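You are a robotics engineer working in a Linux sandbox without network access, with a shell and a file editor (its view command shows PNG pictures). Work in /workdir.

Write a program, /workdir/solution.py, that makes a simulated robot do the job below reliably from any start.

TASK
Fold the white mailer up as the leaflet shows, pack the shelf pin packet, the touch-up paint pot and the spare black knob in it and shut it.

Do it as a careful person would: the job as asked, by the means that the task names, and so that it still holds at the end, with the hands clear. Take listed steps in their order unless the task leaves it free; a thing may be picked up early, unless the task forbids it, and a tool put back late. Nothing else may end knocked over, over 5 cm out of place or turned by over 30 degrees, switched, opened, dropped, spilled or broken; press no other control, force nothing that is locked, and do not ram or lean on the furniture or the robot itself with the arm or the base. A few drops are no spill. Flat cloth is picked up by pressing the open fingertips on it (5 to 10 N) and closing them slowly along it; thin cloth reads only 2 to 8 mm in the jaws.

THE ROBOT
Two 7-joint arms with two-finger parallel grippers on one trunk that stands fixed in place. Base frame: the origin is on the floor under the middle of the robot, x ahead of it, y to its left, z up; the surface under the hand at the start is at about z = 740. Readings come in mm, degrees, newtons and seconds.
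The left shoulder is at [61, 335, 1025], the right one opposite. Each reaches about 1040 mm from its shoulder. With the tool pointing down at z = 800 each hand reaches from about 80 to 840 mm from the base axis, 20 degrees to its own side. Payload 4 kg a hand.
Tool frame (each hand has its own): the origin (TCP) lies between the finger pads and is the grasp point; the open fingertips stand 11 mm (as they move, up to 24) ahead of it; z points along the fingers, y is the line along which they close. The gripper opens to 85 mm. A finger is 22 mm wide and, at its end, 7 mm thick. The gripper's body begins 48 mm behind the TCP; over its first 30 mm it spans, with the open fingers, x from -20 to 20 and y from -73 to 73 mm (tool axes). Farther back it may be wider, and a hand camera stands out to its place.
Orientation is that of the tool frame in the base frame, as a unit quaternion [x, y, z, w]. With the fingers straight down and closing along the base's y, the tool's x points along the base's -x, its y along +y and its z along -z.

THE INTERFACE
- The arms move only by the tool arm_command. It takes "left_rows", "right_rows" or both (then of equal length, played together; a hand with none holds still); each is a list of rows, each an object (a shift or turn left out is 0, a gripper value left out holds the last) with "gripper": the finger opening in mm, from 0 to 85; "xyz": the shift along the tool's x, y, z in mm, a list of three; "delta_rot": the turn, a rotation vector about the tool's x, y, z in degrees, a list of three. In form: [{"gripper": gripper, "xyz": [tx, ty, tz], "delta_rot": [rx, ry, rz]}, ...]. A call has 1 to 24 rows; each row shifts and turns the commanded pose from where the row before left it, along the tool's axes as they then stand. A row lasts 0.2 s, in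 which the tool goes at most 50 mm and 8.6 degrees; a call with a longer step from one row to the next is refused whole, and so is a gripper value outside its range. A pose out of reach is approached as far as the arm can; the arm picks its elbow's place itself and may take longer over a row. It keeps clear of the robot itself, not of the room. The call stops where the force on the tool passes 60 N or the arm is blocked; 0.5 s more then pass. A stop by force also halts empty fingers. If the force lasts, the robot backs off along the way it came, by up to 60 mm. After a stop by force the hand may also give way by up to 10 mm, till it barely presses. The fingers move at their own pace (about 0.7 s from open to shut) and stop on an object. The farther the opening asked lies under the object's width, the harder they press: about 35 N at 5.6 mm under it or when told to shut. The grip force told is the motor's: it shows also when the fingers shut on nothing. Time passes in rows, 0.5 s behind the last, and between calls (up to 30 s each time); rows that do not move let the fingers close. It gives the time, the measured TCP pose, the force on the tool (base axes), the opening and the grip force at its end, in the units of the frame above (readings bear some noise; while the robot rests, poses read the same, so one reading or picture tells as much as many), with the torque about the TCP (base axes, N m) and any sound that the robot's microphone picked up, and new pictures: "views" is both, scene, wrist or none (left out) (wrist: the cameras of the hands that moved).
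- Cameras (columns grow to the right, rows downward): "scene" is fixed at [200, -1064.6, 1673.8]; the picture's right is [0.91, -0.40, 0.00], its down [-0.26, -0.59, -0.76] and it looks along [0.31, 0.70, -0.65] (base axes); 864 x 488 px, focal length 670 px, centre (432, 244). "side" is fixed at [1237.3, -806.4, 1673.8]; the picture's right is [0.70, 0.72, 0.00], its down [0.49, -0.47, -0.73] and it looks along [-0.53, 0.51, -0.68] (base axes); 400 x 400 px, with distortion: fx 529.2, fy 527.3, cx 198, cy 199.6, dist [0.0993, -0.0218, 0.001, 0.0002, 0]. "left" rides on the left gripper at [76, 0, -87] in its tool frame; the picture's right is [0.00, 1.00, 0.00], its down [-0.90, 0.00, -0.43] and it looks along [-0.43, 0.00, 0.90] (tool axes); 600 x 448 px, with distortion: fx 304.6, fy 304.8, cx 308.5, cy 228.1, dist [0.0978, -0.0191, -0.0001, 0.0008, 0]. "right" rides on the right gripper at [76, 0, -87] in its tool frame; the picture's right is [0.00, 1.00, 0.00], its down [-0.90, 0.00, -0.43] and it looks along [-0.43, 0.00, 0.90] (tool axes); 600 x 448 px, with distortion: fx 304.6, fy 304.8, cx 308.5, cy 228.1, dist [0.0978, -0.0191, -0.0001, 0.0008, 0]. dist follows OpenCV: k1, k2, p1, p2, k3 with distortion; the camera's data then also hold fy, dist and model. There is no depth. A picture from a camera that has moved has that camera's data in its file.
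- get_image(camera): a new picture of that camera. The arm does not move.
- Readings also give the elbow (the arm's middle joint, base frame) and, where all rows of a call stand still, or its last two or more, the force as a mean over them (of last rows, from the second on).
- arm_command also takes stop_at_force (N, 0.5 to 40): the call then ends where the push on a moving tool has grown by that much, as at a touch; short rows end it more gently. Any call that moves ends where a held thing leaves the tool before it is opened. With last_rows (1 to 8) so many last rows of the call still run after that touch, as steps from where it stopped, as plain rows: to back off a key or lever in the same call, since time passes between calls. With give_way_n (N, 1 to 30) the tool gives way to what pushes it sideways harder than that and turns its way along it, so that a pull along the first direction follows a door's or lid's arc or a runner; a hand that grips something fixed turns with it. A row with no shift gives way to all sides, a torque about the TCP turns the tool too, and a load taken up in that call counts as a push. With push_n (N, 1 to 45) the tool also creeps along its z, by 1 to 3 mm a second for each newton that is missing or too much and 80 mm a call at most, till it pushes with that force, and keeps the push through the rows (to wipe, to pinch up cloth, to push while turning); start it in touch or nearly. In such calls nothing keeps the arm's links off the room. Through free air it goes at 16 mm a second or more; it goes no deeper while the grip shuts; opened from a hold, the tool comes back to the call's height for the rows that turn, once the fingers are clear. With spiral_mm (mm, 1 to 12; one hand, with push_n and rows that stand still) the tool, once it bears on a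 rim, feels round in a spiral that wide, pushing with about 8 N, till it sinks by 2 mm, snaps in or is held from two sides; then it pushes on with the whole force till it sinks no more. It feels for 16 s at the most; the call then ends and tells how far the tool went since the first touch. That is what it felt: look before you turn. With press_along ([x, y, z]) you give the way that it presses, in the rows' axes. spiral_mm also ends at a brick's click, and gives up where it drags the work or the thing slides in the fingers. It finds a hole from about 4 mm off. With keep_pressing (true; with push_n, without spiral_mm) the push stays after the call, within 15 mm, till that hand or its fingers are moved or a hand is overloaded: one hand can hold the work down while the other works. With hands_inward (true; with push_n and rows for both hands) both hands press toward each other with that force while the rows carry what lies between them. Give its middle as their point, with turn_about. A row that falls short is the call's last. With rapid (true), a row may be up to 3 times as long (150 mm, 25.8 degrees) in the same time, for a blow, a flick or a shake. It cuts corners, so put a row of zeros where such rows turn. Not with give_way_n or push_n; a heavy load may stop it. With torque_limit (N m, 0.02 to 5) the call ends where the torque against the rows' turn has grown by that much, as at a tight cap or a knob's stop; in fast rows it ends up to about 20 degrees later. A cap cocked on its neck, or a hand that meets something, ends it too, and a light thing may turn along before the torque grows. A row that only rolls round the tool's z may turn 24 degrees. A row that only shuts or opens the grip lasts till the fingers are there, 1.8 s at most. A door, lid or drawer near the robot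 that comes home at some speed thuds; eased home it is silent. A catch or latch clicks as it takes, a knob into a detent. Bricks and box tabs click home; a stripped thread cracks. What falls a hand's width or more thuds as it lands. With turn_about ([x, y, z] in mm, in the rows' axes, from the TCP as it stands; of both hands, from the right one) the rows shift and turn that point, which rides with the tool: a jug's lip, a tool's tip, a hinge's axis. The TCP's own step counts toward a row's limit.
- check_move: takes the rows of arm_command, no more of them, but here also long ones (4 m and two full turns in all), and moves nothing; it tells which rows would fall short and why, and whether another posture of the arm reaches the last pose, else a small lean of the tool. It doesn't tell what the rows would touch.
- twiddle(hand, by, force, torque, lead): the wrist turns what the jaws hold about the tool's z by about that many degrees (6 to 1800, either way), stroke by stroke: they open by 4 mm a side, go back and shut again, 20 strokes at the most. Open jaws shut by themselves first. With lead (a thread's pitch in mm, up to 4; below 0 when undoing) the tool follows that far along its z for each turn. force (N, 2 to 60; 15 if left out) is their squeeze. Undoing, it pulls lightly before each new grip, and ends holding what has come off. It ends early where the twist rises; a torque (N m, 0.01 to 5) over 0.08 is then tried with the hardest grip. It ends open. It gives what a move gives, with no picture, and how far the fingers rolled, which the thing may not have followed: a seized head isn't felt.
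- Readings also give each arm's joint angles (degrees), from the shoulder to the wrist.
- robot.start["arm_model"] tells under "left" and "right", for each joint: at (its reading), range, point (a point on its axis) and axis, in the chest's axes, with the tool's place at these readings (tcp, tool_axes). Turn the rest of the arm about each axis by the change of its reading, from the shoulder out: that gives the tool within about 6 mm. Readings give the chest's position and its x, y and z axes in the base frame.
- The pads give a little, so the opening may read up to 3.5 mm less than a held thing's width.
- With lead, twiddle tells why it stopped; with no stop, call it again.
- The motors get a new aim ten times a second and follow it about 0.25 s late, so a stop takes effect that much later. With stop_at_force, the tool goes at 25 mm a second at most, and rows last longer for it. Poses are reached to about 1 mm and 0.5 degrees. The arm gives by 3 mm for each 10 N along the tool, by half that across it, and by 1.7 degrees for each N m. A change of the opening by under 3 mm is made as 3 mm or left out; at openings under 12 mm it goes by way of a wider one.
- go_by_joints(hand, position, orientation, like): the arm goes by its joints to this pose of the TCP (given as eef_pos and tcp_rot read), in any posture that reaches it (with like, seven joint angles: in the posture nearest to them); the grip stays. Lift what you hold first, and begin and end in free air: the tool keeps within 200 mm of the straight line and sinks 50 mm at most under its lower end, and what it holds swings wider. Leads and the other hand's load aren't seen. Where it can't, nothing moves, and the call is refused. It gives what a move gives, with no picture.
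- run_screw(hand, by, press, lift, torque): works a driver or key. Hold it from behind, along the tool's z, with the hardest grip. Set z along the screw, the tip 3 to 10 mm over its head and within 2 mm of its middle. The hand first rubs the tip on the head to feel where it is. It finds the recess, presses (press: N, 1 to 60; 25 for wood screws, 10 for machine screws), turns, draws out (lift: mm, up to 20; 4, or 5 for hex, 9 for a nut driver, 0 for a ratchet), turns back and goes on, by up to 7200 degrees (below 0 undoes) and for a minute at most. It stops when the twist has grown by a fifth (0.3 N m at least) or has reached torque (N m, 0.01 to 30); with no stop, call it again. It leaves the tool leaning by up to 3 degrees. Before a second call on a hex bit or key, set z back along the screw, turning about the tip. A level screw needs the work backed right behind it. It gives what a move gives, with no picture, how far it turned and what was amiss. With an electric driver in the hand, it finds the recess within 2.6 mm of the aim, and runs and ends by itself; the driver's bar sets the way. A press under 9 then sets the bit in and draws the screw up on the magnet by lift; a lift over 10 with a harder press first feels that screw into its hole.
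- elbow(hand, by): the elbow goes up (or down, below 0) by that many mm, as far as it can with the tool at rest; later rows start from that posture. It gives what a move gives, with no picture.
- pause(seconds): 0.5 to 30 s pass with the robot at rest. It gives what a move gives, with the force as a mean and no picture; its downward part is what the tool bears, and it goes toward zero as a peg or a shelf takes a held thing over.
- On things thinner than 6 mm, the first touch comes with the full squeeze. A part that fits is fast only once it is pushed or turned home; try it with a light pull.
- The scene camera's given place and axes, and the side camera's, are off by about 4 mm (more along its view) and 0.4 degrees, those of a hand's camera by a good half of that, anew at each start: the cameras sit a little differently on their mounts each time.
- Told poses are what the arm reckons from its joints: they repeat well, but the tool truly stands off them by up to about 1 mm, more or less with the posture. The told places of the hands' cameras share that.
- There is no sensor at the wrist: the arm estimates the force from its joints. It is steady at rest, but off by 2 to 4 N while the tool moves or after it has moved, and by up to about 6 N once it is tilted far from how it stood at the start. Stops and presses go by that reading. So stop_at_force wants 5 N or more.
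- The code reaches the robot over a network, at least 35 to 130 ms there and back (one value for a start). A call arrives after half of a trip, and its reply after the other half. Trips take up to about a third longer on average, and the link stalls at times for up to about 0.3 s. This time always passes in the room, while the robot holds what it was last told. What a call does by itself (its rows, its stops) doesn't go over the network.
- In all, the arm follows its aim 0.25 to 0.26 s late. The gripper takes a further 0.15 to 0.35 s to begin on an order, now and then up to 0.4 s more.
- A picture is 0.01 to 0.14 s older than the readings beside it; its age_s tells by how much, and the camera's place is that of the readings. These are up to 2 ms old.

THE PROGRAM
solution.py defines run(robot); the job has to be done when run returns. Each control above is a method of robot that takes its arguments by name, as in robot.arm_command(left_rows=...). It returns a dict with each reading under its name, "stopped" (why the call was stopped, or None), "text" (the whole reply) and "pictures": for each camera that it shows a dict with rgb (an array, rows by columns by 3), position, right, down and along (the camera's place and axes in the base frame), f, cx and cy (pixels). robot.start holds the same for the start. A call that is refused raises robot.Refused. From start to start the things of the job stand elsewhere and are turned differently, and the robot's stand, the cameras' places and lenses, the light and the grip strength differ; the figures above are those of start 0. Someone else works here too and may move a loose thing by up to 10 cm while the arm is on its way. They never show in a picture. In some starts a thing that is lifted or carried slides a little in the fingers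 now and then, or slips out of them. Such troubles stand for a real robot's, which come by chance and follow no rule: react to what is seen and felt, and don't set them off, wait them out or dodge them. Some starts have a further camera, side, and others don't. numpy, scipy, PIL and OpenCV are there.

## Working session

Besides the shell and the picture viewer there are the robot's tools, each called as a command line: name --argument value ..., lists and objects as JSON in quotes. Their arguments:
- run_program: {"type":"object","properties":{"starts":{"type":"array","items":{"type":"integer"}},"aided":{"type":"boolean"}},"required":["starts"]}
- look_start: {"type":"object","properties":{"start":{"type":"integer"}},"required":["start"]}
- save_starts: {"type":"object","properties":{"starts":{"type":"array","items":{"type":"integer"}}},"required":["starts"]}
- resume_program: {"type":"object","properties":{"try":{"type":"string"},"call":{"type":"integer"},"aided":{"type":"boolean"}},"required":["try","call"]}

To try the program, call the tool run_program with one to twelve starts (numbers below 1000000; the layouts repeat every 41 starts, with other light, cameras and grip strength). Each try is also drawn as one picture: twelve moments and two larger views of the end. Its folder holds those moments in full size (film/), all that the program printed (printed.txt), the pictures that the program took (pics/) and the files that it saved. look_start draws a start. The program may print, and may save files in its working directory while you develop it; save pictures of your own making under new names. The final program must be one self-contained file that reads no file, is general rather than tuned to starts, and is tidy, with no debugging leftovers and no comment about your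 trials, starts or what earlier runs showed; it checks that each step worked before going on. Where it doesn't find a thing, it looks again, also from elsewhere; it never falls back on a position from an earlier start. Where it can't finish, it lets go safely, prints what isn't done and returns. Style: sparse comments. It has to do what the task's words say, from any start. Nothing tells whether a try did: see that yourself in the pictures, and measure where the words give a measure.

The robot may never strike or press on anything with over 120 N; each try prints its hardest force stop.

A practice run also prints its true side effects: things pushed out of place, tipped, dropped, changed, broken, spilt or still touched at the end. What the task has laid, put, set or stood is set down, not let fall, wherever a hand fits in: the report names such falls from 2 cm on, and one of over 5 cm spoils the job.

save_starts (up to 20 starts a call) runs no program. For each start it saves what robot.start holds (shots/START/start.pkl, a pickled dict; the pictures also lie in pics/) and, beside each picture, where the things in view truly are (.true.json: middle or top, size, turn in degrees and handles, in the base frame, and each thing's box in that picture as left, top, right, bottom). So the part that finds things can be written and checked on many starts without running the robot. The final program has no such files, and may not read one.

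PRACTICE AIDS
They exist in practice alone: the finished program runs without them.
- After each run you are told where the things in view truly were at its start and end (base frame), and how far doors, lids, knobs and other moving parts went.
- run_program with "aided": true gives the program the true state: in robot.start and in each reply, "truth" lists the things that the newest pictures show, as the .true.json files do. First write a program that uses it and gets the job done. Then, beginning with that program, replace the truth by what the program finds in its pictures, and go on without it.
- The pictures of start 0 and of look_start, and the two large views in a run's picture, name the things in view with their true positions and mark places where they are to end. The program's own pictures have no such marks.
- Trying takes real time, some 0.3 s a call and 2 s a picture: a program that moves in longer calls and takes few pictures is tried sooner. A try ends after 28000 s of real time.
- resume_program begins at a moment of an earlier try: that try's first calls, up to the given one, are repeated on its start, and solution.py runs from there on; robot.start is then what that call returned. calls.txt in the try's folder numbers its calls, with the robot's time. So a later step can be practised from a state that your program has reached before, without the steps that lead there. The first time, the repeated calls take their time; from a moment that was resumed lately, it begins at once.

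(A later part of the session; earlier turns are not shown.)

```bash
cd /workdir && ls && wc -l src/*.py && cat src/a_geom.py src/b_arms.py
```

```text
L
LL
M
P
R
__pycache__
dev.py
ed.py
fake.py
g.py
geo.py
kin.py
lib.py
maps.py
mont.py
pics
pv.py
rect.py
runs
shots
solution.py
src
start0
tab.py
tab2.py
tmp
  110 src/a_geom.py
  152 src/b_arms.py
  104 src/c_view.py
  200 src/d_mailer.py
  118 src/e_things.py
   64 src/f_route.py
  137 src/g_bench.py
  341 src/h_fold.py
  158 src/i_pack.py
   61 src/j_shut.py
   77 src/k_job.py
   18 src/l_run.py
 1540 total
import math
import re
from contextlib import suppress
from functools import partial

import cv2
import numpy as np
from scipy import ndimage, optimize
from scipy.spatial.transform import Rotation

HANDS = ('left', 'right')
EX, EY, UP = np.eye(3)
TABLE = 740


class Failed(Exception):
    pass


class OutOfReach(Failed):
    pass


def vec(*a):
    return np.array(a, float)


def sind(a):
    return np.sin(np.radians(a))


def cosd(a):
    return np.cos(np.radians(a))


def wrap(a):
    return (a + 180) % 360 - 180


def turn(axis, degrees):
    return Rotation.from_rotvec(np.radians(degrees) * np.asarray(axis, float)).as_matrix()


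def heading(a):
    return vec(cosd(a), sind(a), 0)


def bearing_of(way):
    return math.degrees(math.atan2(way[1], way[0]))


def aim(camera, toward=0, lean=0):
    """Hand attitude: the bearing of its camera, and a lean of its body toward a bearing."""
    return vec(camera, -lean * sind(toward), lean * cosd(toward))


def matrix(att):
    upright = np.column_stack([heading(att[0]), heading(att[0] - 90), -UP])
    return turn([att[1], att[2], 0], 1) @ upright


def attitude(R):
    axis = np.cross(UP, -R[:, 2])
    size = np.linalg.norm(axis)
    tilt = axis / max(size, 1e-9) * math.degrees(math.atan2(size, -R[2, 2]))
    x = turn(tilt, -1) @ R[:, 0]
    return vec(bearing_of(x), tilt[0], tilt[1])


def turned(att, *turns):
    R = matrix(att)
    for axis, degrees in turns:
        R = turn(axis, degrees) @ R
    return attitude(R)


TCP = vec(0, 0, 0)
TIP = vec(0, 0, 24)


class Spot:
    """A point of the hand (tool frame) at a place, with an attitude and an opening."""

    def __init__(self, at, att, point=TIP, grip=None):
        self.at, self.att = np.asarray(at, float), np.asarray(att, float)
        self.point, self.grip = np.asarray(point, float), grip

    def moved(self, by, grip=None):
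        return Spot(self.at + by, self.att, self.point, self.grip if grip is None else grip)

    def place_of(self, point):
        return self.at + (point - self.point) @ matrix(self.att).T


class Frame:
    """An upright frame on the table."""

    def __init__(self, x, y, z, yaw):
        self.origin, self.yaw = vec(x, y, z), yaw
        self.axes = turn(UP, yaw)

    def out(self, p):
        return np.asarray(p, float) @ self.axes.T + self.origin

    def into(self, p):
        return (np.asarray(p, float) - self.origin) @ self.axes

    def spot(self, at, att, point=TIP, grip=None):
        tilt = self.axes[:2, :2] @ att[1:]
        return Spot(self.out(at), vec(att[0] + self.yaw, *tilt), point, grip)


SIDE = {'left': 1, 'right': -1}
OTHER = {'left': 'right', 'right': 'left'}
SHOULDER = {hand: vec(61, 335 * side, 1025) for hand, side in SIDE.items()}
REACH = 700
SHUT = 4


def sole(att):
    """How far the lowest corner of the shut fingertips lies under their middle."""
    R = matrix(att)
    return 11 * abs(R[2, 0]) + 9.5 * abs(R[2, 1])


def fingertip(opening):
    """How far the fingertips stand ahead of the TCP."""
    return math.sqrt(57.5 ** 2 - (opening / 2 - 5.7) ** 2) - 33


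def stretch(hand, spot):
    """From the shoulder to the wrist."""
    return spot.at + matrix(spot.att) @ (vec(0, 0, -310) - spot.point) - SHOULDER[hand]


def reachable(hand, spot):
    """A spot in free air, drawn toward the shoulder as far as the arm needs."""
    arm = stretch(hand, spot)
    excess = 1 - math.sqrt(max(REACH ** 2 - arm[2] ** 2, 0)) / max(np.hypot(*arm[:2]), 1)
    return spot.moved(-max(excess, 0) * vec(*arm[:2], 0))


def unwound(hand, att):
    """The same attitude with its roll inside the range of that wrist."""
    least = 135 * SIDE[hand]
    return vec((att[0] - least) % 360 + least, att[1], att[2])


class Arms:
    """Turns spots into rows and keeps track of what each hand was told."""

    def __init__(self, robot):
        self.robot, self.now, self.clicks = robot, robot.start, 0
        self.pos, self.att = {}, {}
        for hand in HANDS:
            self.adopt(hand)

    def measured(self, hand):
        return np.array(self.now[hand + '_eef_pos']), Rotation.from_quat(self.now[hand + '_tcp_rot']).as_matrix()

    def adopt(self, hand):
        self.pos[hand], R = self.measured(hand)
        self.att[hand] = unwound(hand, attitude(R))

    def told(self, hand, point=TIP):
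        return self.pos[hand] + matrix(self.att[hand]) @ point

    def where(self, hand, point=TIP):
        p, R = self.measured(hand)
        return p + R @ point

    def force(self, hand):
        return np.array(self.now[hand + '_force'])

    def width(self, hand):
        return self.now[hand + '_gripper_width']

    def twisted(self, hand):
        """Passing near a straight wrist or an upright shoulder can leave the arm wound half round."""
        return max(abs(angle) for angle in self.now[hand + '_joint angles'][0:5:2]) > 115

    def shifted(self, hand, by, grip=None):
        return Spot(self.pos[hand] + by, self.att[hand], TCP, grip)

    def path(self, hand, spots, step, swing):
        p, att, poses = self.pos[hand], self.att[hand], []
        for s in spots:
            a0, a1, p0 = att, unwound(hand, s.att), p + matrix(att) @ s.point
            angle = abs(a1[0] - a0[0]) + np.linalg.norm(a1[1:] - a0[1:])
            way = np.linalg.norm(s.at - p0) + np.radians(angle) * np.linalg.norm(s.point)
            n = max(1, math.ceil(way / step - 1e-6), math.ceil(angle / swing - 1e-6))
            for t in np.arange(1, n + 1) / n:
                att = a0 + t * (a1 - a0)
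                p = p0 + t * (s.at - p0) - matrix(att) @ s.point
                poses.append((p, att, s.grip))
        return poses

    def rows(self, hand, poses):
        p, R, rows = self.pos[hand], matrix(self.att[hand]), []
        for q, att, grip in poses:
            Q = matrix(att)
            rows.append({'xyz': (R.T @ (q - p)).tolist(),
                         'delta_rot': np.degrees(Rotation.from_matrix(R.T @ Q).as_rotvec()).tolist()})
            if grip is not None:
                rows[-1]['gripper'] = float(grip)
            p, R = q, Q
        return rows

    def move(self, ways, step=40, swing=8, carrying=False, **options):
        """ways: spots by hand. Returns True where a touch that was asked for ended the move."""
        paths = {h: self.path(h, spots, step, swing) for h, spots in ways.items()}
        for _ in range(30):
            if not any(paths.values()):
                return False
            n = min(24, max(map(len, paths.values())))
            parts = {h: (p + p[-1:] * n)[:n] for h, p in paths.items() if p}
            before = {h: (self.pos[h], self.att[h], None) for h in HANDS}
            self.note(self.robot.arm_command(**{h + '_rows': self.rows(h, p) for h, p in parts.items()}, **options))
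            text = self.now['text']
            if self.now['stopped']:
                for h in HANDS:
                    self.adopt(h)
                row = re.search(r'stopped in row (\d+).*left the tool', text)
                if not row and 'stop_at_force' in options:
                    return True
                if not row or carrying:
                    raise Failed(self.now['stopped'])
                # Card that was only being pushed counted as held: go on, with the other hand's press restored.
                for h in HANDS:
                    rest = paths[h][min(int(row[1]), len(paths[h])) - 1:] if paths.get(h) else [before[h]]
                    paths[h] = self.rejoin(h, rest)
                continue
            for h, part in parts.items():
                self.pos[h], self.att[h] = part[-1][:2]
                paths[h] = paths[h][n:]
                if f'{h} hand out of reach' in text:
                    self.adopt(h)
                    if np.linalg.norm(self.pos[h] - part[-1][0]) > 15:
                        raise OutOfReach(f'out of reach of the {h} hand')
                    paths[h] = paths[h] and self.rejoin(h, paths[h])
        raise Failed('a move did not end')

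    def rejoin(self, hand, poses):
        p, att, grip = poses[0]
        return self.path(hand, [Spot(p, att, TCP, grip)], 6, 4) + poses[1:]

    def note(self, reply):
        self.now = reply
        self.clicks += sum(sounds.count('click') for sounds in re.findall(r'heard: (.*)', reply['text']))

    def wait(self, seconds):
        self.note(self.robot.pause(seconds=seconds))

    def press(self, hand, force):
        self.note(self.robot.arm_command(**{hand + '_rows': [{'xyz': [0, 0, 0]}] * 8}, push_n=force))
        self.back_off(hand)

    def back_off(self, *hands):
        """After a press by force the aim lies at an unknown depth, so the hands rise and are read anew."""
        self.move({hand: [self.shifted(hand, 36 * UP)] for hand in hands}, step=6)
        for hand in hands:
            self.adopt(hand)
```

```bash
cd /workdir && cat src/c_view.py src/d_mailer.py
```

```text
CAMERA = vec(76, 0, -87)
BROWN = vec(0.61, 0.47, 0.37)
OWN_HAND = np.array([(268, 250), (340, 250), (358, 322), (425, 325), (600, 430), (600, 448), (0, 448), (0, 430),
                     (185, 325), (250, 322)])


class View:
    """A wrist picture, with its colours scaled so that the table is always the same brown."""

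    def __init__(self, hand, picture, arms, error, table):
        self.hand, self.error = hand, error
        self.position = np.array(picture['position'], float)
        self.axes = np.column_stack([picture[k] for k in ('right', 'down', 'along')]).astype(float)
        self.focal = vec(picture['f'], picture.get('fy', picture['f']))
        self.centre = vec(picture['cx'], picture['cy'])
        self.dist = np.array(picture.get('dist', [0] * 5), float)
        rgb = cv2.GaussianBlur(picture['rgb'].astype(np.float32), (0, 0), 0.7)
        self.seen = self.unhidden(rgb.shape[:2], arms)
        self.rgb = rgb * (BROWN / self.table_colour(rgb)).astype(np.float32)
        self.rate(table)

    def rate(self, table):
        """white is 1 on card and 0 on the table, in shade too. card is 1 for yes, -1 for no and 0 for unknown."""
        r, g, b = np.moveaxis(np.log(self.rgb + 0.02), -1, 0)
        self.white = np.clip(1 - 2.1 * abs(r - b) - 4 * np.maximum(abs(g - 0.48 * r - 0.52 * b) - 0.05, 0), 0, 1)
        lit = np.clip(self.rgb.max(2) / 0.08 - 2, 0, 1)
        self.plain, cluttered = self.seen, 0
        if table:
            ground = self.ground()
            cluttered = np.minimum(table.at(table.cloth, ground), table.at(table.standing, ground) - 20) < 6
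            self.plain = self.seen * (table.at(table.inside, ground) > 6) * ~cluttered
        card = np.clip((self.white - np.where(self.plain, 0.38, 0.62)) / 0.15, -1, 1)
        self.card = np.minimum(card, lit * (1 - cluttered)) * self.seen

    def ground(self):
        """Where each pixel's ray meets the plane of the table."""
        pixels = np.indices(self.seen.shape)[::-1].reshape(2, -1).T
        flat = cv2.undistortPoints(((pixels - self.centre) / self.focal)[:, None], np.eye(3), self.dist)[:, 0]
        rays = np.column_stack([flat, np.ones(len(flat))]) @ self.axes.T
        ends = self.position + rays * (TABLE - self.position[2]) / np.minimum(rays[:, 2:], -0.01)
        return ends.reshape(*self.seen.shape, 3)

    def table_colour(self, rgb):
        pixels = rgb[:320, 100:-100][self.seen[:320, 100:-100] > 0]
        r, g, b = pixels.T
        brown = pixels[(r > 1.18 * g) & (g > 1.12 * b) & (b > 0.4 * r) & (r > 50)]
        if len(brown) < 500:
            return BROWN * max(np.percentile(rgb, 97), 1)
        redness = brown[:, 0] / brown[:, 1]
        return np.median(brown[redness > np.percentile(redness, 85) - 0.08], 0)

    def unhidden(self, size, arms):
        mask = np.ones(size, np.uint8)
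        apart = np.sign(OWN_HAND[:, :1] - 304) * (1.2, 0) * max(arms.width(self.hand) - SHUT, 0)
        cv2.fillPoly(mask, [(OWN_HAND + apart).astype(np.int32)], 0)
        other = OTHER[self.hand]
        joints = [arms.where(other, vec(x, 0, z)) for x, z in ((0, 15), (0, -45), (25, -130), (0, -310))]
        joints.append(arms.now[other + '_elbow'])
        steps = np.linspace(0, 4, 50)
        balls = np.column_stack([np.interp(steps, range(5), c) for c in np.array(joints).T])
        depths = (balls - self.position) @ self.axes[:, 2]
        for uv, depth, radius in zip(self.project(balls), depths, np.interp(steps, range(5), [25, 80, 95, 65, 70])):
            if depth > radius:
                cv2.circle(mask, tuple(int(c) for c in uv), int(self.focal[0] * radius / depth), 0, -1)
        return mask

    def project(self, points, error=None):
        error = self.error[self.hand] if error is None else error
        local = ((np.asarray(points, float) - self.position) @ self.axes - error[:3]) @ turn(error[3:], 1)
        x, y = np.moveaxis(local[..., :2] / np.maximum(local[..., 2:], 1), -1, 0)
        k1, k2, p1, p2, k3 = self.dist
        r2 = np.minimum(x * x + y * y, 2.5)
        k = 1 + r2 * (k1 + r2 * (k2 + r2 * k3))
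        x, y = np.clip(x, -3, 3), np.clip(y, -3, 3)
        bent = [x * k + 2 * p1 * x * y + p2 * (r2 + 2 * x * x), y * k + p1 * (r2 + 2 * y * y) + 2 * p2 * x * y]
        return self.centre + self.focal * np.stack(bent, -1)

    def read(self, image, uv):
        uv = np.asarray(uv, np.float32)
        shaped = uv if uv.ndim == 3 else uv[None]
        out = cv2.remap(image.astype(np.float32), shaped[..., 0], shaped[..., 1], cv2.INTER_LINEAR)
        return out if uv.ndim == 3 else out[0]

    def cover(self, solids):
        """The pixels that these convex solids hide."""
        mask, pixels = np.zeros_like(self.seen), np.round(self.project(np.vstack(solids)) * 16).astype(np.int32)
        for corners in np.split(pixels, np.cumsum([len(solid) for solid in solids[:-1]], dtype=int)):
            cv2.fillConvexPoly(mask, cv2.convexHull(corners), 1, shift=4)
        return mask

    def edges(self, uv, normals, reach):
        """For each point, how far along its normal the white falls most steeply, and by how much."""
        steps = np.arange(-reach - 2, reach + 2.1, 0.5)
        line = uv[:, None] + normals[:, None] * steps[:, None]
        profile = self.read(self.white, line)
        fall = profile[:, :-4] - profile[:, 4:]
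        steps, row = steps[2:-2], np.arange(len(uv))
        best = np.argmax((fall * (1 - 0.4 * (steps / reach) ** 2))[:, 2:-2], 1) + 2
        near = best[:, None] + np.arange(-2, 3)
        weight = np.maximum(fall[row[:, None], near] - 0.5 * fall[row, best][:, None], 1e-9)
        clear = self.read(self.seen, line).min(1) > 0.99
        return (steps[near] * weight).sum(1) / weight.sum(1), fall[row, best] * clear


def whole(*half):
    return list(half) + [(-x, y) for x, y in half[::-1]]


def die_cut():
    """Each panel of the flat mailer: its parent, a point of its crease, the way it points from there, its outline."""
    cut = {'base': (None, (0, 0), (0, 1), whole((88.3, -56.5), (88.3, 56.5))),
           'front': ('base', (0, -56.5), (0, -1), whole((85, -115), (85, -56.5))),
           'back': ('base', (0, 56.5), (0, 1), whole((85, 56.5), (85, 115))),
           'lid': ('back', (0, 115.6), (0, 1), whole((77, 115), (77, 225.2))),
           'tuck': ('lid', (0, 225.2), (0, 1), whole((73, 225.2), (73, 256), (70, 267), (62, 275), (51, 278)))}
    for side in (1, -1):
        def add(name, parent, crease, *outline):
            cut[name] = (parent, (side * crease, 0), (side, 0), [(side * x, y) for x, y in outline])

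        add(('outer', side), 'base', 88.3, (88.3, -57.5), (147.4, -57.5), (147.4, 57.5), (88.3, 57.5))
        add(('top', side), ('outer', side), 147.4, (147.4, -53.5), (154.1, -53.5), (154.1, 53.5), (147.4, 53.5))
        add(('inner', side), ('top', side), 154.1, (154.1, -53), (211, -50.5), (211, 50.5), (154.1, 53))
        add(('wing', side), 'lid', 77, (77, 116), (92, 121), (104, 131), (116, 146), (127, 164), (127, 201), (77, 218))
        for end, wall in ((-1, 'front'), (1, 'back')):
            add(('ear', side, end), wall, 85,
                *[(x, end * y) for x, y in ((85, 59), (137, 59), (137, 97), (112, 111), (85, 112.5))])
    return {name: (parent, vec(*crease, 1.5), np.cross(vec(*way, 0), UP), np.array([(x, y, 1.5) for x, y in outline]))
            for name, (parent, crease, way, outline) in cut.items()}


PANELS = die_cut()
SIDE_WALL = ('outer', 'top', 'inner')
GLARE = 0.9


def rim(corners, spacing=6):
    """Points along an outline, clear of its corners, with the outline's direction at each."""
    points, ways = [], []
    for a, b in zip(corners, np.roll(corners, -1, 0)):
        length = np.linalg.norm(b - a)
        n = int(length / spacing)
        points += [a + (b - a) * (k + 1) / (n + 1) for k in range(n)]
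        ways += [(b - a) / length] * n
    return np.array(points), np.array(ways)


RIMS = {name: rim(panel[3]) for name, panel in PANELS.items()}


def panel_poses(frame, folds):
    poses = {None: (frame.axes, frame.origin)}
    for name, (parent, crease, axis, _) in PANELS.items():
        R, t = poses[parent]
        if folds.get(name):
            bend = turn(axis, folds[name])
            R, t = R @ bend, t + R @ (crease - bend @ crease)
        poses[name] = R, t
    return poses


def slabs(frame, folds):
    poses = panel_poses(frame, folds)
    return [np.vstack([panel[3] + 1.5 * UP, panel[3] - 1.5 * UP]) @ poses[name][0].T + poses[name][1]
            for name, panel in PANELS.items()]


def faces(view, frame, folds):
    """The side of each panel that is turned to the camera. Only that is white; the cut edges are brown."""
    poses, out = panel_poses(frame, folds), {}
    for name, panel in PANELS.items():
        R, t = poses[name]
        up = 1.5 * UP * np.sign((view.position - t - R @ panel[3][0]) @ R[:, 2])
        out[name] = (panel[3] + up) @ R.T + t, up, R, t
    return out


def shape(view, frame, folds):
    return view.cover([face[0] for face in faces(view, frame, folds).values()])


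def silhouette(view, frame, folds):
    """Points of the card that bound its picture: by panel, with their pixels and outward normals."""
    cover, points, pixels, normals = shape(view, frame, folds), {}, [], []
    for name, (_, up, R, t) in faces(view, frame, folds).items():
        middle, ways = RIMS[name]
        centre = view.project((middle + up) @ R.T + t)
        along = view.project((middle + up + ways) @ R.T + t) - centre
        normal = along[:, ::-1] * (1, -1) / np.linalg.norm(along, axis=1, keepdims=True)
        ahead, behind = (view.read(cover, centre + d * normal) for d in (2, -3))
        normal *= np.where(ahead > behind, -1, 1)[:, None]
        outside, inside, beyond = (view.read(cover, centre + d * normal) for d in (2, -3, 5))
        # An upright outer face is lit by the table, and takes on its colour.
        dim = up[2] < 0 and (R @ up)[2] < 0.7
        keep = (inside > 0.95) & (outside + beyond < 0.05) & (np.linalg.norm(along, axis=1) > 0.25) & (not dim)
        points[name] = (middle + up)[keep]
        pixels.append(centre[keep])
        normals.append(normal[keep])
    return points, np.vstack(pixels), np.vstack(normals)


def fit_mailer(views, frame, folds, loose=(), calibrate=False):
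    """Fits the outline to edges in the views. Returns the frame, the folds and the share of the outline met."""
    error = views[0].error
    hands = sorted({view.hand for view in views})
    prior = [vec(*frame.origin[:2], frame.yaw), [folds[name] for name in loose], np.full(len(hands), GLARE)]
    spread = [(50, 50, 20), [4] * len(loose), [0.3] * len(hands)]
    if calibrate:
        prior.append(np.zeros(6 * len(hands)))
        spread.append((1.5, 1.5, 2, 0.2, 0.2, 0.2) * len(hands))
    cuts, prior, spread = np.cumsum([len(p) for p in prior[:3]]), np.concatenate(prior), np.concatenate(spread)

    def unpack(p):
        place, angles, glare, errors = np.split(p, cuts)
        errors = dict(zip(hands, errors.reshape(-1, 6))) if calibrate else error
        angles = {**folds, **dict(zip(loose, angles))}
        return Frame(*place[:2], TABLE, place[2]), angles, dict(zip(hands, glare)), errors

    def misses(p, marks):
        place, angles, glare, errors = unpack(p)
        poses, out = panel_poses(place, angles), []
        for view, points, pixels, normals, good in marks:
            world = np.vstack([q @ poses[name][0].T + poses[name][1] for name, q in points.items()])
            out.append((((view.project(world, errors[view.hand]) - pixels) * normals).sum(1) + glare[view.hand])[good])
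        return np.concatenate(out)

    def softened(p, marks, scale):
        miss = misses(p, marks)
        return np.concatenate([np.sign(miss) * scale * np.sqrt(np.log1p((miss / scale) ** 2)), (p - prior) / spread])

    p = prior
    for reach in (9, 6, 4, 3):
        place, angles, _, errors = unpack(p)
        error.update(errors)
        marks, total = [], 0
        for view in views:
            points, pixels, normals = silhouette(view, place, angles)
            if len(pixels):
                shift, fall = view.edges(pixels, normals, reach)
                plain = view.read(view.plain, pixels + 5 * normals) > 0.99
                marks.append((view, points, pixels + shift[:, None] * normals, normals, plain & (fall > 0.15)))
                total += np.count_nonzero(plain)
        if sum(mark[4].sum() for mark in marks) < 25:
            return frame, folds, 0
        p = optimize.least_squares(softened, p, x_scale=np.minimum(spread, 2), args=(marks, reach / 4), max_nfev=10).x
    place, angles, _, errors = unpack(p)
    error.update(errors)
    return place, angles, np.count_nonzero(abs(misses(p, marks)) < 2) / total


def search_mailer(views, folds, around, radius, yaws):
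    """The frame near a place where the low parts of the mailer match the views best."""
    cell, half = 4, 110
    steps = np.arange(-half - radius // cell, half + radius // cell + 1) * cell
    x, y = np.meshgrid(steps, steps)
    table = np.stack([x, y, 0 * x], -1) + around
    maps = [view.read(view.card, view.project(table)) for view in views]
    best = (-np.inf, None)
    for yaw in yaws:
        solids, score = slabs(Frame(*around, yaw), folds), 0
        for view, seen in zip(views, maps):
            low, high = np.zeros((2, 2 * half + 1, 2 * half + 1), np.uint8)
            for corners in solids:
                rays = corners - view.position
                cast = view.position + rays * ((around[2] - view.position[2]) / rays[:, 2:]) - around
                outline = cv2.convexHull(np.round(cast[:, :2] / cell + half).astype(np.int32))
                cv2.fillConvexPoly(low if corners[:, 2].max() < TABLE + 80 else high, outline, 1)
            ring = cv2.dilate(low, np.ones((9, 9), np.uint8)) * (1 - low) * (1 - cv2.dilate(high, np.ones((7, 7), np.uint8)))
            weights = low / low.sum() - ring / max(ring.sum(), 1)
            score = score + cv2.matchTemplate(seen, weights.astype(np.float32), cv2.TM_CCORR)
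        _, top, _, (i, j) = cv2.minMaxLoc(score)
        if top > best[0]:
            best = (top, Frame(*table[j + half, i + half], yaw))
    return best[1]


def gauge(views, frame, folds, names, angles):
    """The folds with these panels at the angle that matches the views best; where that cannot be seen, unchanged."""
    def score(trial):
        change = abs(trial[names[0]] - folds[names[0]])
        return sum((view.card * shape(view, frame, trial)).sum() for view in views) - 2 * change

    return max([folds] + [{**folds, **dict.fromkeys(names, angle)} for angle in angles], key=score)


def locate_mailer(views, frame, folds, doubtful, radius, swing):
    """The mailer's frame near the one given, its folds, and the share of its outline that the views bear out."""
    locked = [side for side in (1, -1) if folds['inner', side] == 90]
    fixed = [('ear', side, end) for side in locked for end in (1, -1)] + ['front', 'back'] * (len(locked) == 2)
    lean = [] if folds['back'] < 45 else ['lid'] if locked else ['back']
    loose = [name for name in folds if name in lean or folds[name] and name not in fixed and name[0] not in SIDE_WALL]
    seen = folds
    for _ in range(3):
        last, frame = frame, search_mailer(views, seen, frame.origin, radius, frame.yaw + np.arange(-swing, swing + 1, 4))
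        seen, radius, swing = folds, 24, 8
        for name in lean:
            seen = gauge(views, frame, seen, [name], folds[name] + np.arange(-15, 16, 3))
        for names in doubtful:
            seen = gauge(views, frame, seen, names, range(-20 if names[0][0] == 'ear' else 0, 91, 5))
        frame, seen, share = fit_mailer(views, frame, seen, loose)
        if np.linalg.norm(frame.origin - last.origin) < 5:
            break
    return frame, seen, share
```

```bash
cd /workdir && cat src/e_things.py src/f_route.py src/g_bench.py
```

```text
PACKET, POT, KNOB = 'shelf pin packet', 'paint pot', 'black knob'


def rings(*levels):
    return np.array([radius * heading(a) + z * UP for radius, z in levels for a in range(0, 360, 20)])


SOLIDS = {PACKET: np.array([(x, y, z) for x in (-26, 26) for y in (-18, 18) for z in (0, 20)], float),
          POT: rings((17, 0), (18, 30)), KNOB: rings((10, 0), (15, 17), (15, 25))}
RADIUS = {PACKET: 30, POT: 18, KNOB: 15}


def likeness(view, name, hidden):
    """From -1 to 1: yellow for the packet, colourless for the other two."""
    r, g, b = np.moveaxis(view.rgb, -1, 0)
    if name == PACKET:
        like = np.minimum((g - 1.27 * b) / (g + 0.1) / 0.1 - 2, (r - 0.75 * g) / 0.05)
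    else:
        like = 3 - (np.maximum(r, g) - b) / (r + b + 0.15) / 0.035
    return np.clip(like, -1, 1) * view.seen * (1 - hidden)


def match_thing(views, likes, name, frame):
    """Slides the thing to where it covers most of its colour. Returns its frame and how well it fits, up to 1."""
    def tally(place, margin=0):
        solid = Frame(*place[:2], TABLE, place[2]).out(SOLIDS[name])
        covers = [view.cover([solid]) for view in views]
        if margin:
            covers = [cv2.dilate(c, np.ones((margin, margin), np.uint8)) - c for c in covers]
        return sum(cv2.mean(like, c)[0] * cv2.countNonZero(c) for like, c in zip(likes, covers)), covers

    place = vec(*frame.origin[:2], frame.yaw)
    ways = np.diag([1, 1, 3])[:3 if name == PACKET else 2]
    if name == PACKET:
        place = max((vec(*place[:2], yaw) for yaw in range(0, 180, 15)), key=lambda p: tally(p)[0])
    best = tally(place)[0]
    for step in (4, 4, 2, 2, 1, 1, 0.5):
        for trial in np.vstack([ways, -ways]) * step:
            score = tally(place + trial)[0]
            if score > best:
                best, place = score, place + trial
    means = []
    for margin in (0, 9):
        score, covers = tally(place, margin)
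        means.append(score / max(sum(cv2.mean(abs(like), c)[0] * cv2.countNonZero(c) for like, c in zip(likes, covers)), 150))
    return Frame(*place[:2], TABLE, place[2]), (means[0] - means[1]) / 2


def find_things(views, names, mailer, table):
    """The frames of those of the named things that the views show on the table."""
    hidden = [cv2.dilate(view.cover(mailer), np.ones((5, 5), np.uint8)) for view in views]
    found = {}
    for kind in ([n for n in names if n == PACKET], [n for n in names if n != PACKET]):
        if not kind:
            continue
        likes = [likeness(view, kind[0], h) for view, h in zip(views, hidden)]
        seen = sum(view.read(like, view.project(table.cells + 18 * UP)) for view, like in zip(views, likes))
        size = RADIUS[kind[-1]] / table.cell
        score = cv2.GaussianBlur(seen, (0, 0), 0.5 * size) - cv2.GaussianBlur(seen, (0, 0), 1.4 * size)
        score *= (table.inside > 0) & (table.cloth > 0) & (table.standing > 0)
        fits = []
        for k in range(len(kind) + 3):
            _, top, _, (i, j) = cv2.minMaxLoc(score)
            cv2.circle(score, (i, j), int(1.8 * size), 0, -1)
            if top > 0.25:
                fits += [(*match_thing(views, likes, name, Frame(*table.cells[j, i], 0)), name) for name in kind]
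        for frame, quality, name in sorted(fits, key=lambda fit: -fit[1]):
            apart = all(np.linalg.norm(frame.origin - other.origin) > 25 for other in found.values())
            if quality > 0.55 and apart and name not in found:
                found[name] = frame
    return found


class Table:
    """Distance maps of the table top: inward from its rim, and outward from cloth and from what stands on it."""
    cell = 4

    def __init__(self, views, mailer):
        y, x = np.meshgrid(np.arange(-760, 480, self.cell), np.arange(200, 1000, self.cell))
        self.cells = np.stack([x, y, 0 * x + TABLE], -1).astype(float)
        brown, green, card, seen = np.zeros((4, *x.shape))
        for view in views:
            r, g, b = np.moveaxis(view.rgb + 0.01, -1, 0)
            uv = view.project(self.cells)
            bare = view.seen * (1 - view.cover(mailer))
            brown += view.read(bare * (abs(r / g - 1.31) < 0.08) * (abs(g / b - 1.28) < 0.12) * (r > 0.3), uv)
            green += view.read(bare * (g > 1.12 * r) * (g > b), uv)
            card += view.read(view.seen - bare, uv)
            seen += view.read(bare, uv)
        top = self.hull(ndimage.binary_opening(brown > np.maximum(0.5, 0.4 * seen), iterations=3))
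        cloth = self.hull(ndimage.binary_opening(ndimage.binary_closing(green > 0.5, iterations=2), iterations=3))
        self.inside = -self.distance(top)
        self.near = np.percentile([x[column, 0].min() for column in top.T if column.any()], 30)
        beyond = (self.inside < 0) & (x > self.near + 330)
        taken = (self.inside > 0) & (brown < 0.5) & (card < 0.5) & (x > self.near + 330) | beyond
        self.cloth = self.distance(cloth)
        self.standing = self.distance(ndimage.binary_opening(taken & ~cloth, iterations=9))

    @staticmethod
    def hull(mask):
        parts, count = ndimage.label(mask)
        sizes = np.bincount(parts.ravel())
        points = np.argwhere(mask & (sizes[parts] > 250))[:, ::-1]
        out = np.zeros(mask.shape, np.uint8)
        if len(points):
            cv2.fillConvexPoly(out, cv2.convexHull(points.astype(np.int32)), 1)
        return out > 0

    def distance(self, mask):
        if not mask.any():
            return np.full(mask.shape, 1000.0)
        return self.cell * (ndimage.distance_transform_edt(~mask) - ndimage.distance_transform_edt(mask))

    def at(self, field, points):
        index = (np.asarray(points)[..., :2] - self.cells[0, 0, :2]) / self.cell
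        return ndimage.map_coordinates(field, np.moveaxis(index, -1, 0), order=1, mode='nearest')


def patch(x0, x1, y0, y1):
    return np.array([(x, y, 0) for x in (x0, x1) for y in (y0, y1)], float)


class Router:
    """Finds ways for the mailer over the table that keep it off the things, the leaflet and the cloth."""

    def __init__(self, table, things, folds):
        self.table = table
        self.solid = np.clip(20 - table.standing, 0, 30)
        for name, frame in things.items():
            self.solid += np.clip(RADIUS[name] + 16 - np.linalg.norm(table.cells - frame.origin, axis=2), 0, None)
        self.cloth = np.clip(-table.cloth, 0, None) * 0.02
        self.void = np.clip(25 - table.inside, 0, 40) * 0.3
        self.shape = [slab for slab in slabs(Frame(0, 0, 0, 0), folds) if slab[:, 2].min() < 35]

    def load(self, field, shapes, yaw):
        """For each place of the mailer, how much of the field these shapes cover."""
        half = 90
        kernel = np.zeros((2 * half + 1,) * 2, np.float32)
        for corners in shapes:
            cells = (corners @ turn(UP, yaw).T)[:, 1::-1] / self.table.cell + half
            cv2.fillConvexPoly(kernel, cv2.convexHull(np.round(cells).astype(np.int32)), 1)
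        return cv2.filter2D(field.astype(np.float32), -1, kernel, borderType=cv2.BORDER_REPLICATE)

    def passing(self, yaw):
        return self.load(self.solid + self.cloth, self.shape, yaw) + self.load(self.void, [PANELS['base'][3]], yaw)

    def ending(self, yaw, xs, ys, zones):
        """xs and ys: least, best and most. zones: patches the hands need, with weights for things and cloth."""
        cells = self.table.cells
        arm = np.linalg.norm((cells + 85 * EY - SHOULDER['left'])[..., :2], axis=2)
        cost = 2 * self.passing(yaw) + 0.5 * np.clip(arm - (REACH - 20), 0, None) ** 2
        for values, (least, best, most) in zip(np.moveaxis(cells, -1, 0), (xs, ys)):
            cost += 0.002 * (values - best) ** 2 + 0.5 * (values - np.clip(values, least, most)) ** 2
        for zone, solid, cloth in zones:
            cost += self.load(solid * self.solid + cloth * np.clip(8 - self.table.cloth, 0, 20), [zone], yaw)
        return cost

    def gain(self, start, yaw, *wishes):
        """How much better the best place is than the present one."""
        return self.table.at(self.ending(start.yaw, *wishes), start.origin[None])[0] - self.ending(yaw, *wishes).min()

    def way(self, start, yaw, *wishes):
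        swing, best = wrap(yaw - start.yaw), (np.inf, None)
        stride = 0.015 * (np.arange(-8, 9) * self.table.cell) ** 2
        ending = self.ending(yaw, *wishes)
        for swing in [swing] + [swing - 360 * np.sign(swing)] * bool(abs(swing) > 110):
            yaws = start.yaw + swing * np.r_[[0] * 4, np.linspace(0, 1, math.ceil(abs(swing) / 10) + 1), [1] * 4]
            ahead = [ending]
            for a in yaws[-2::-1]:
                least = ndimage.grey_erosion(ahead[0], structure=-stride[:, None])
                ahead.insert(0, ndimage.grey_erosion(least, structure=-stride[None]) + 0.5 * self.passing(a))
            place, frames = start.origin, []
            for a, costs in zip(yaws, ahead):
                costs = costs + 0.015 * np.sum((self.table.cells - place) ** 2, 2)
                place = self.table.cells[np.unravel_index(costs.argmin(), costs.shape)]
                frames.append(Frame(*place, a))
            total = self.table.at(ahead[0], start.origin[None])[0] + abs(swing)
            if total < best[0]:
                best = (total, frames)
        return best[1]


PARK = {'left': vec(510, 400, 1080), 'right': vec(510, -520, 1080)}
POSTURE = [-19, 16, -45, 86, 11, 82, -26]


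class Bench:
    """What is known of the table, and the moves that find it out."""

    def __init__(self, robot):
        self.robot, self.arms = robot, Arms(robot)
        self.error = {hand: np.zeros(6) for hand in HANDS}
        self.box, self.table, self.things, self.packed = None, None, {}, set()
        self.folds, self.tabs = dict.fromkeys(PANELS, 0), {1: 0, -1: 0}

    def go(self, hand, *spots, **options):
        return self.arms.move({hand: list(spots)}, **options)

    def ease(self, hand, *spots, step=5, swing=8):
        """A move that should meet no more than the spring of the card."""
        if self.go(hand, *spots, step=step, swing=swing, stop_at_force=22):
            raise Failed('the card is caught')

    def lift(self, hand, by=50):
        self.go(hand, self.arms.shifted(hand, UP * 15), step=5)
        self.go(hand, reachable(hand, self.arms.shifted(hand, UP * by)))

    def mailer(self):
        return slabs(self.box, self.folds)

    def travel(self, ways, again=True):
        """Each hand goes to its spot over the top of everything; an arm that winds up on the way starts afresh."""
        self.settle(*filter(self.arms.twisted, ways))
        clear = max([TABLE + 50] + [slab[:, 2].max() for slab in self.mailer()]) + 45 if self.box else TABLE + 280
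        routes = {}
        for hand, spot in ways.items():
            start, end = self.arms.told(hand), spot.place_of(TIP)
            over = [Spot([*start[:2], max(start[2], clear)], self.arms.att[hand]),
                    Spot([*end[:2], max(end[2], clear)], spot.att, grip=spot.grip)]
            routes[hand] = [reachable(hand, s) for s in over] + [spot]
        try:
            self.arms.move(routes)
            awry = list(filter(self.arms.twisted, ways))
        except OutOfReach:
            if not again:
                raise
            awry = list(ways)
        if awry and again:
            self.settle(*awry)
            self.travel(ways, False)

    def settle(self, *hands):
        """The arms rise and take the elbow-up posture from which each step starts."""
        hands = [hand for hand in hands if np.linalg.norm(self.arms.pos[hand] - PARK[hand]) > 5]
        rise = {hand: TABLE + 320 - self.arms.pos[hand][2] for hand in hands}
        with suppress(OutOfReach):
            self.arms.move({hand: [reachable(hand, self.arms.shifted(hand, UP * rise[hand]))] for hand in hands if rise[hand] > 20})
        waiting = sorted(hands, reverse=True) * 2
        while waiting:
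            hand = waiting.pop(0)
            try:
                self.arms.note(self.robot.go_by_joints(hand=hand, position=PARK[hand].tolist(),
                                                       orientation=[1, 0, 0, 0], like=POSTURE))
                waiting = [h for h in waiting if h != hand]
            except self.robot.Refused:
                with suppress(OutOfReach):
                    self.go(hand, Spot(PARK[hand], self.arms.att[hand], TCP))
            self.arms.adopt(hand)

    def view(self, hand):
        self.arms.wait(0.5)
        return View(hand, self.robot.get_image(camera=hand)['pictures'][hand], self.arms, self.error, self.table)

    def look(self, hand, target, eye, bearings=range(0, 360, 30)):
        """A picture of the target from this far off it, at the bearing that neither cramps nor stretches the arm."""
        def pose(bearing):
            sight = matrix(aim(bearing)) @ vec(-sind(10), 0, cosd(10))
            axis = np.cross(eye, sight) / np.linalg.norm(eye)
            return Spot(target + eye, turned(aim(bearing), (axis, math.degrees(1))), CAMERA, SHUT)

        spot = min(map(pose, bearings), key=lambda s: abs(np.hypot(*stretch(hand, s)[:2]) - 490))
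        self.travel({hand: reachable(hand, spot)})
        return self.view(hand)

    def look_round(self, looks):
        views = []
        for hand, x, y, bearing in looks:
            self.settle(OTHER[hand])
            views.append(self.look(hand, vec(x, y, TABLE), 450 * UP - 80 * heading(bearing), [bearing]))
        return views

    def survey(self):
        """Finds the flat mailer and the things, and trues the hand cameras on the mailer's outline."""
        views = []
        for looks in ([('right', 650, -330, -15), ('right', 560, -200, 85), ('left', 560, -40, -100), ('left', 680, 40, 0)],
                      [('left', 480, 150, 20), ('left', 760, 170, -20), ('right', 480, -250, 30), ('right', 760, -150, 20)]):
            views += self.look_round(looks)
            box = search_mailer(views, {}, vec(560, -150, TABLE), 300, range(0, 360, 4))
            box, _, share = fit_mailer(views, box, {}, calibrate=True)
            if share > 0.7:
                self.box = box
                self.table = Table(views, self.mailer())
                self.things = find_things(views, list(SOLIDS), self.mailer(), self.table)
                if len(self.things) == len(SOLIDS):
                    return
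        if not self.box:
            raise Failed('the mailer was not found')

    def read_mailer(self, views, doubtful, radius=120, swing=40, least=0.65):
        """Updates the mailer's place and its doubtful folds. Returns whether the views bear them out."""
        box, folds, share = locate_mailer(views, self.box, self.folds, doubtful, radius, swing)
        if share > least:
            self.box = box
            self.folds.update({name: min(folds[name], 92) for names in doubtful for name in names})
        return share > least

    def aside(self, hand):
        return Spot([490, self.box.origin[1] + 400 * SIDE[hand], TABLE + 280], aim(0, 90 * SIDE[hand], 10), grip=SHUT)

    def glance(self, hand, x=0, y=-15, height=400, at=None):
        """A picture of the mailer from over this point of it."""
        target = self.box.out([*(at or (x, y)), 0])
        return self.look(hand, target, self.box.out([x, y, height]) - target, [self.box.yaw - 90, self.box.yaw + 90])

    def inspect(self, hand, *doubtful, y=-15, also=None):
        """Finds the mailer anew, from other sides too where one look is not enough. Returns the view from over it."""
        if np.linalg.norm((self.arms.pos[OTHER[hand]] - self.box.origin)[:2]) < 380:
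            self.travel({OTHER[hand]: self.aside(OTHER[hand])})
        for _ in range(3):
            expected, views = self.box, [self.glance(hand, 0, y)] + [self.glance(hand, *eye, at=(0, 0)) for eye in also or []]
            if not self.read_mailer(views, doubtful):
                views += [self.glance(hand, x, y, 470) for x, y in ((-110, -40), (110, 40))]
                if not self.read_mailer(views, doubtful, 240, 88, 0.45):
                    raise Failed('the mailer was not found again')
            if np.linalg.norm(self.box.origin - expected.origin) < 40:
                break
        return views[0]
```

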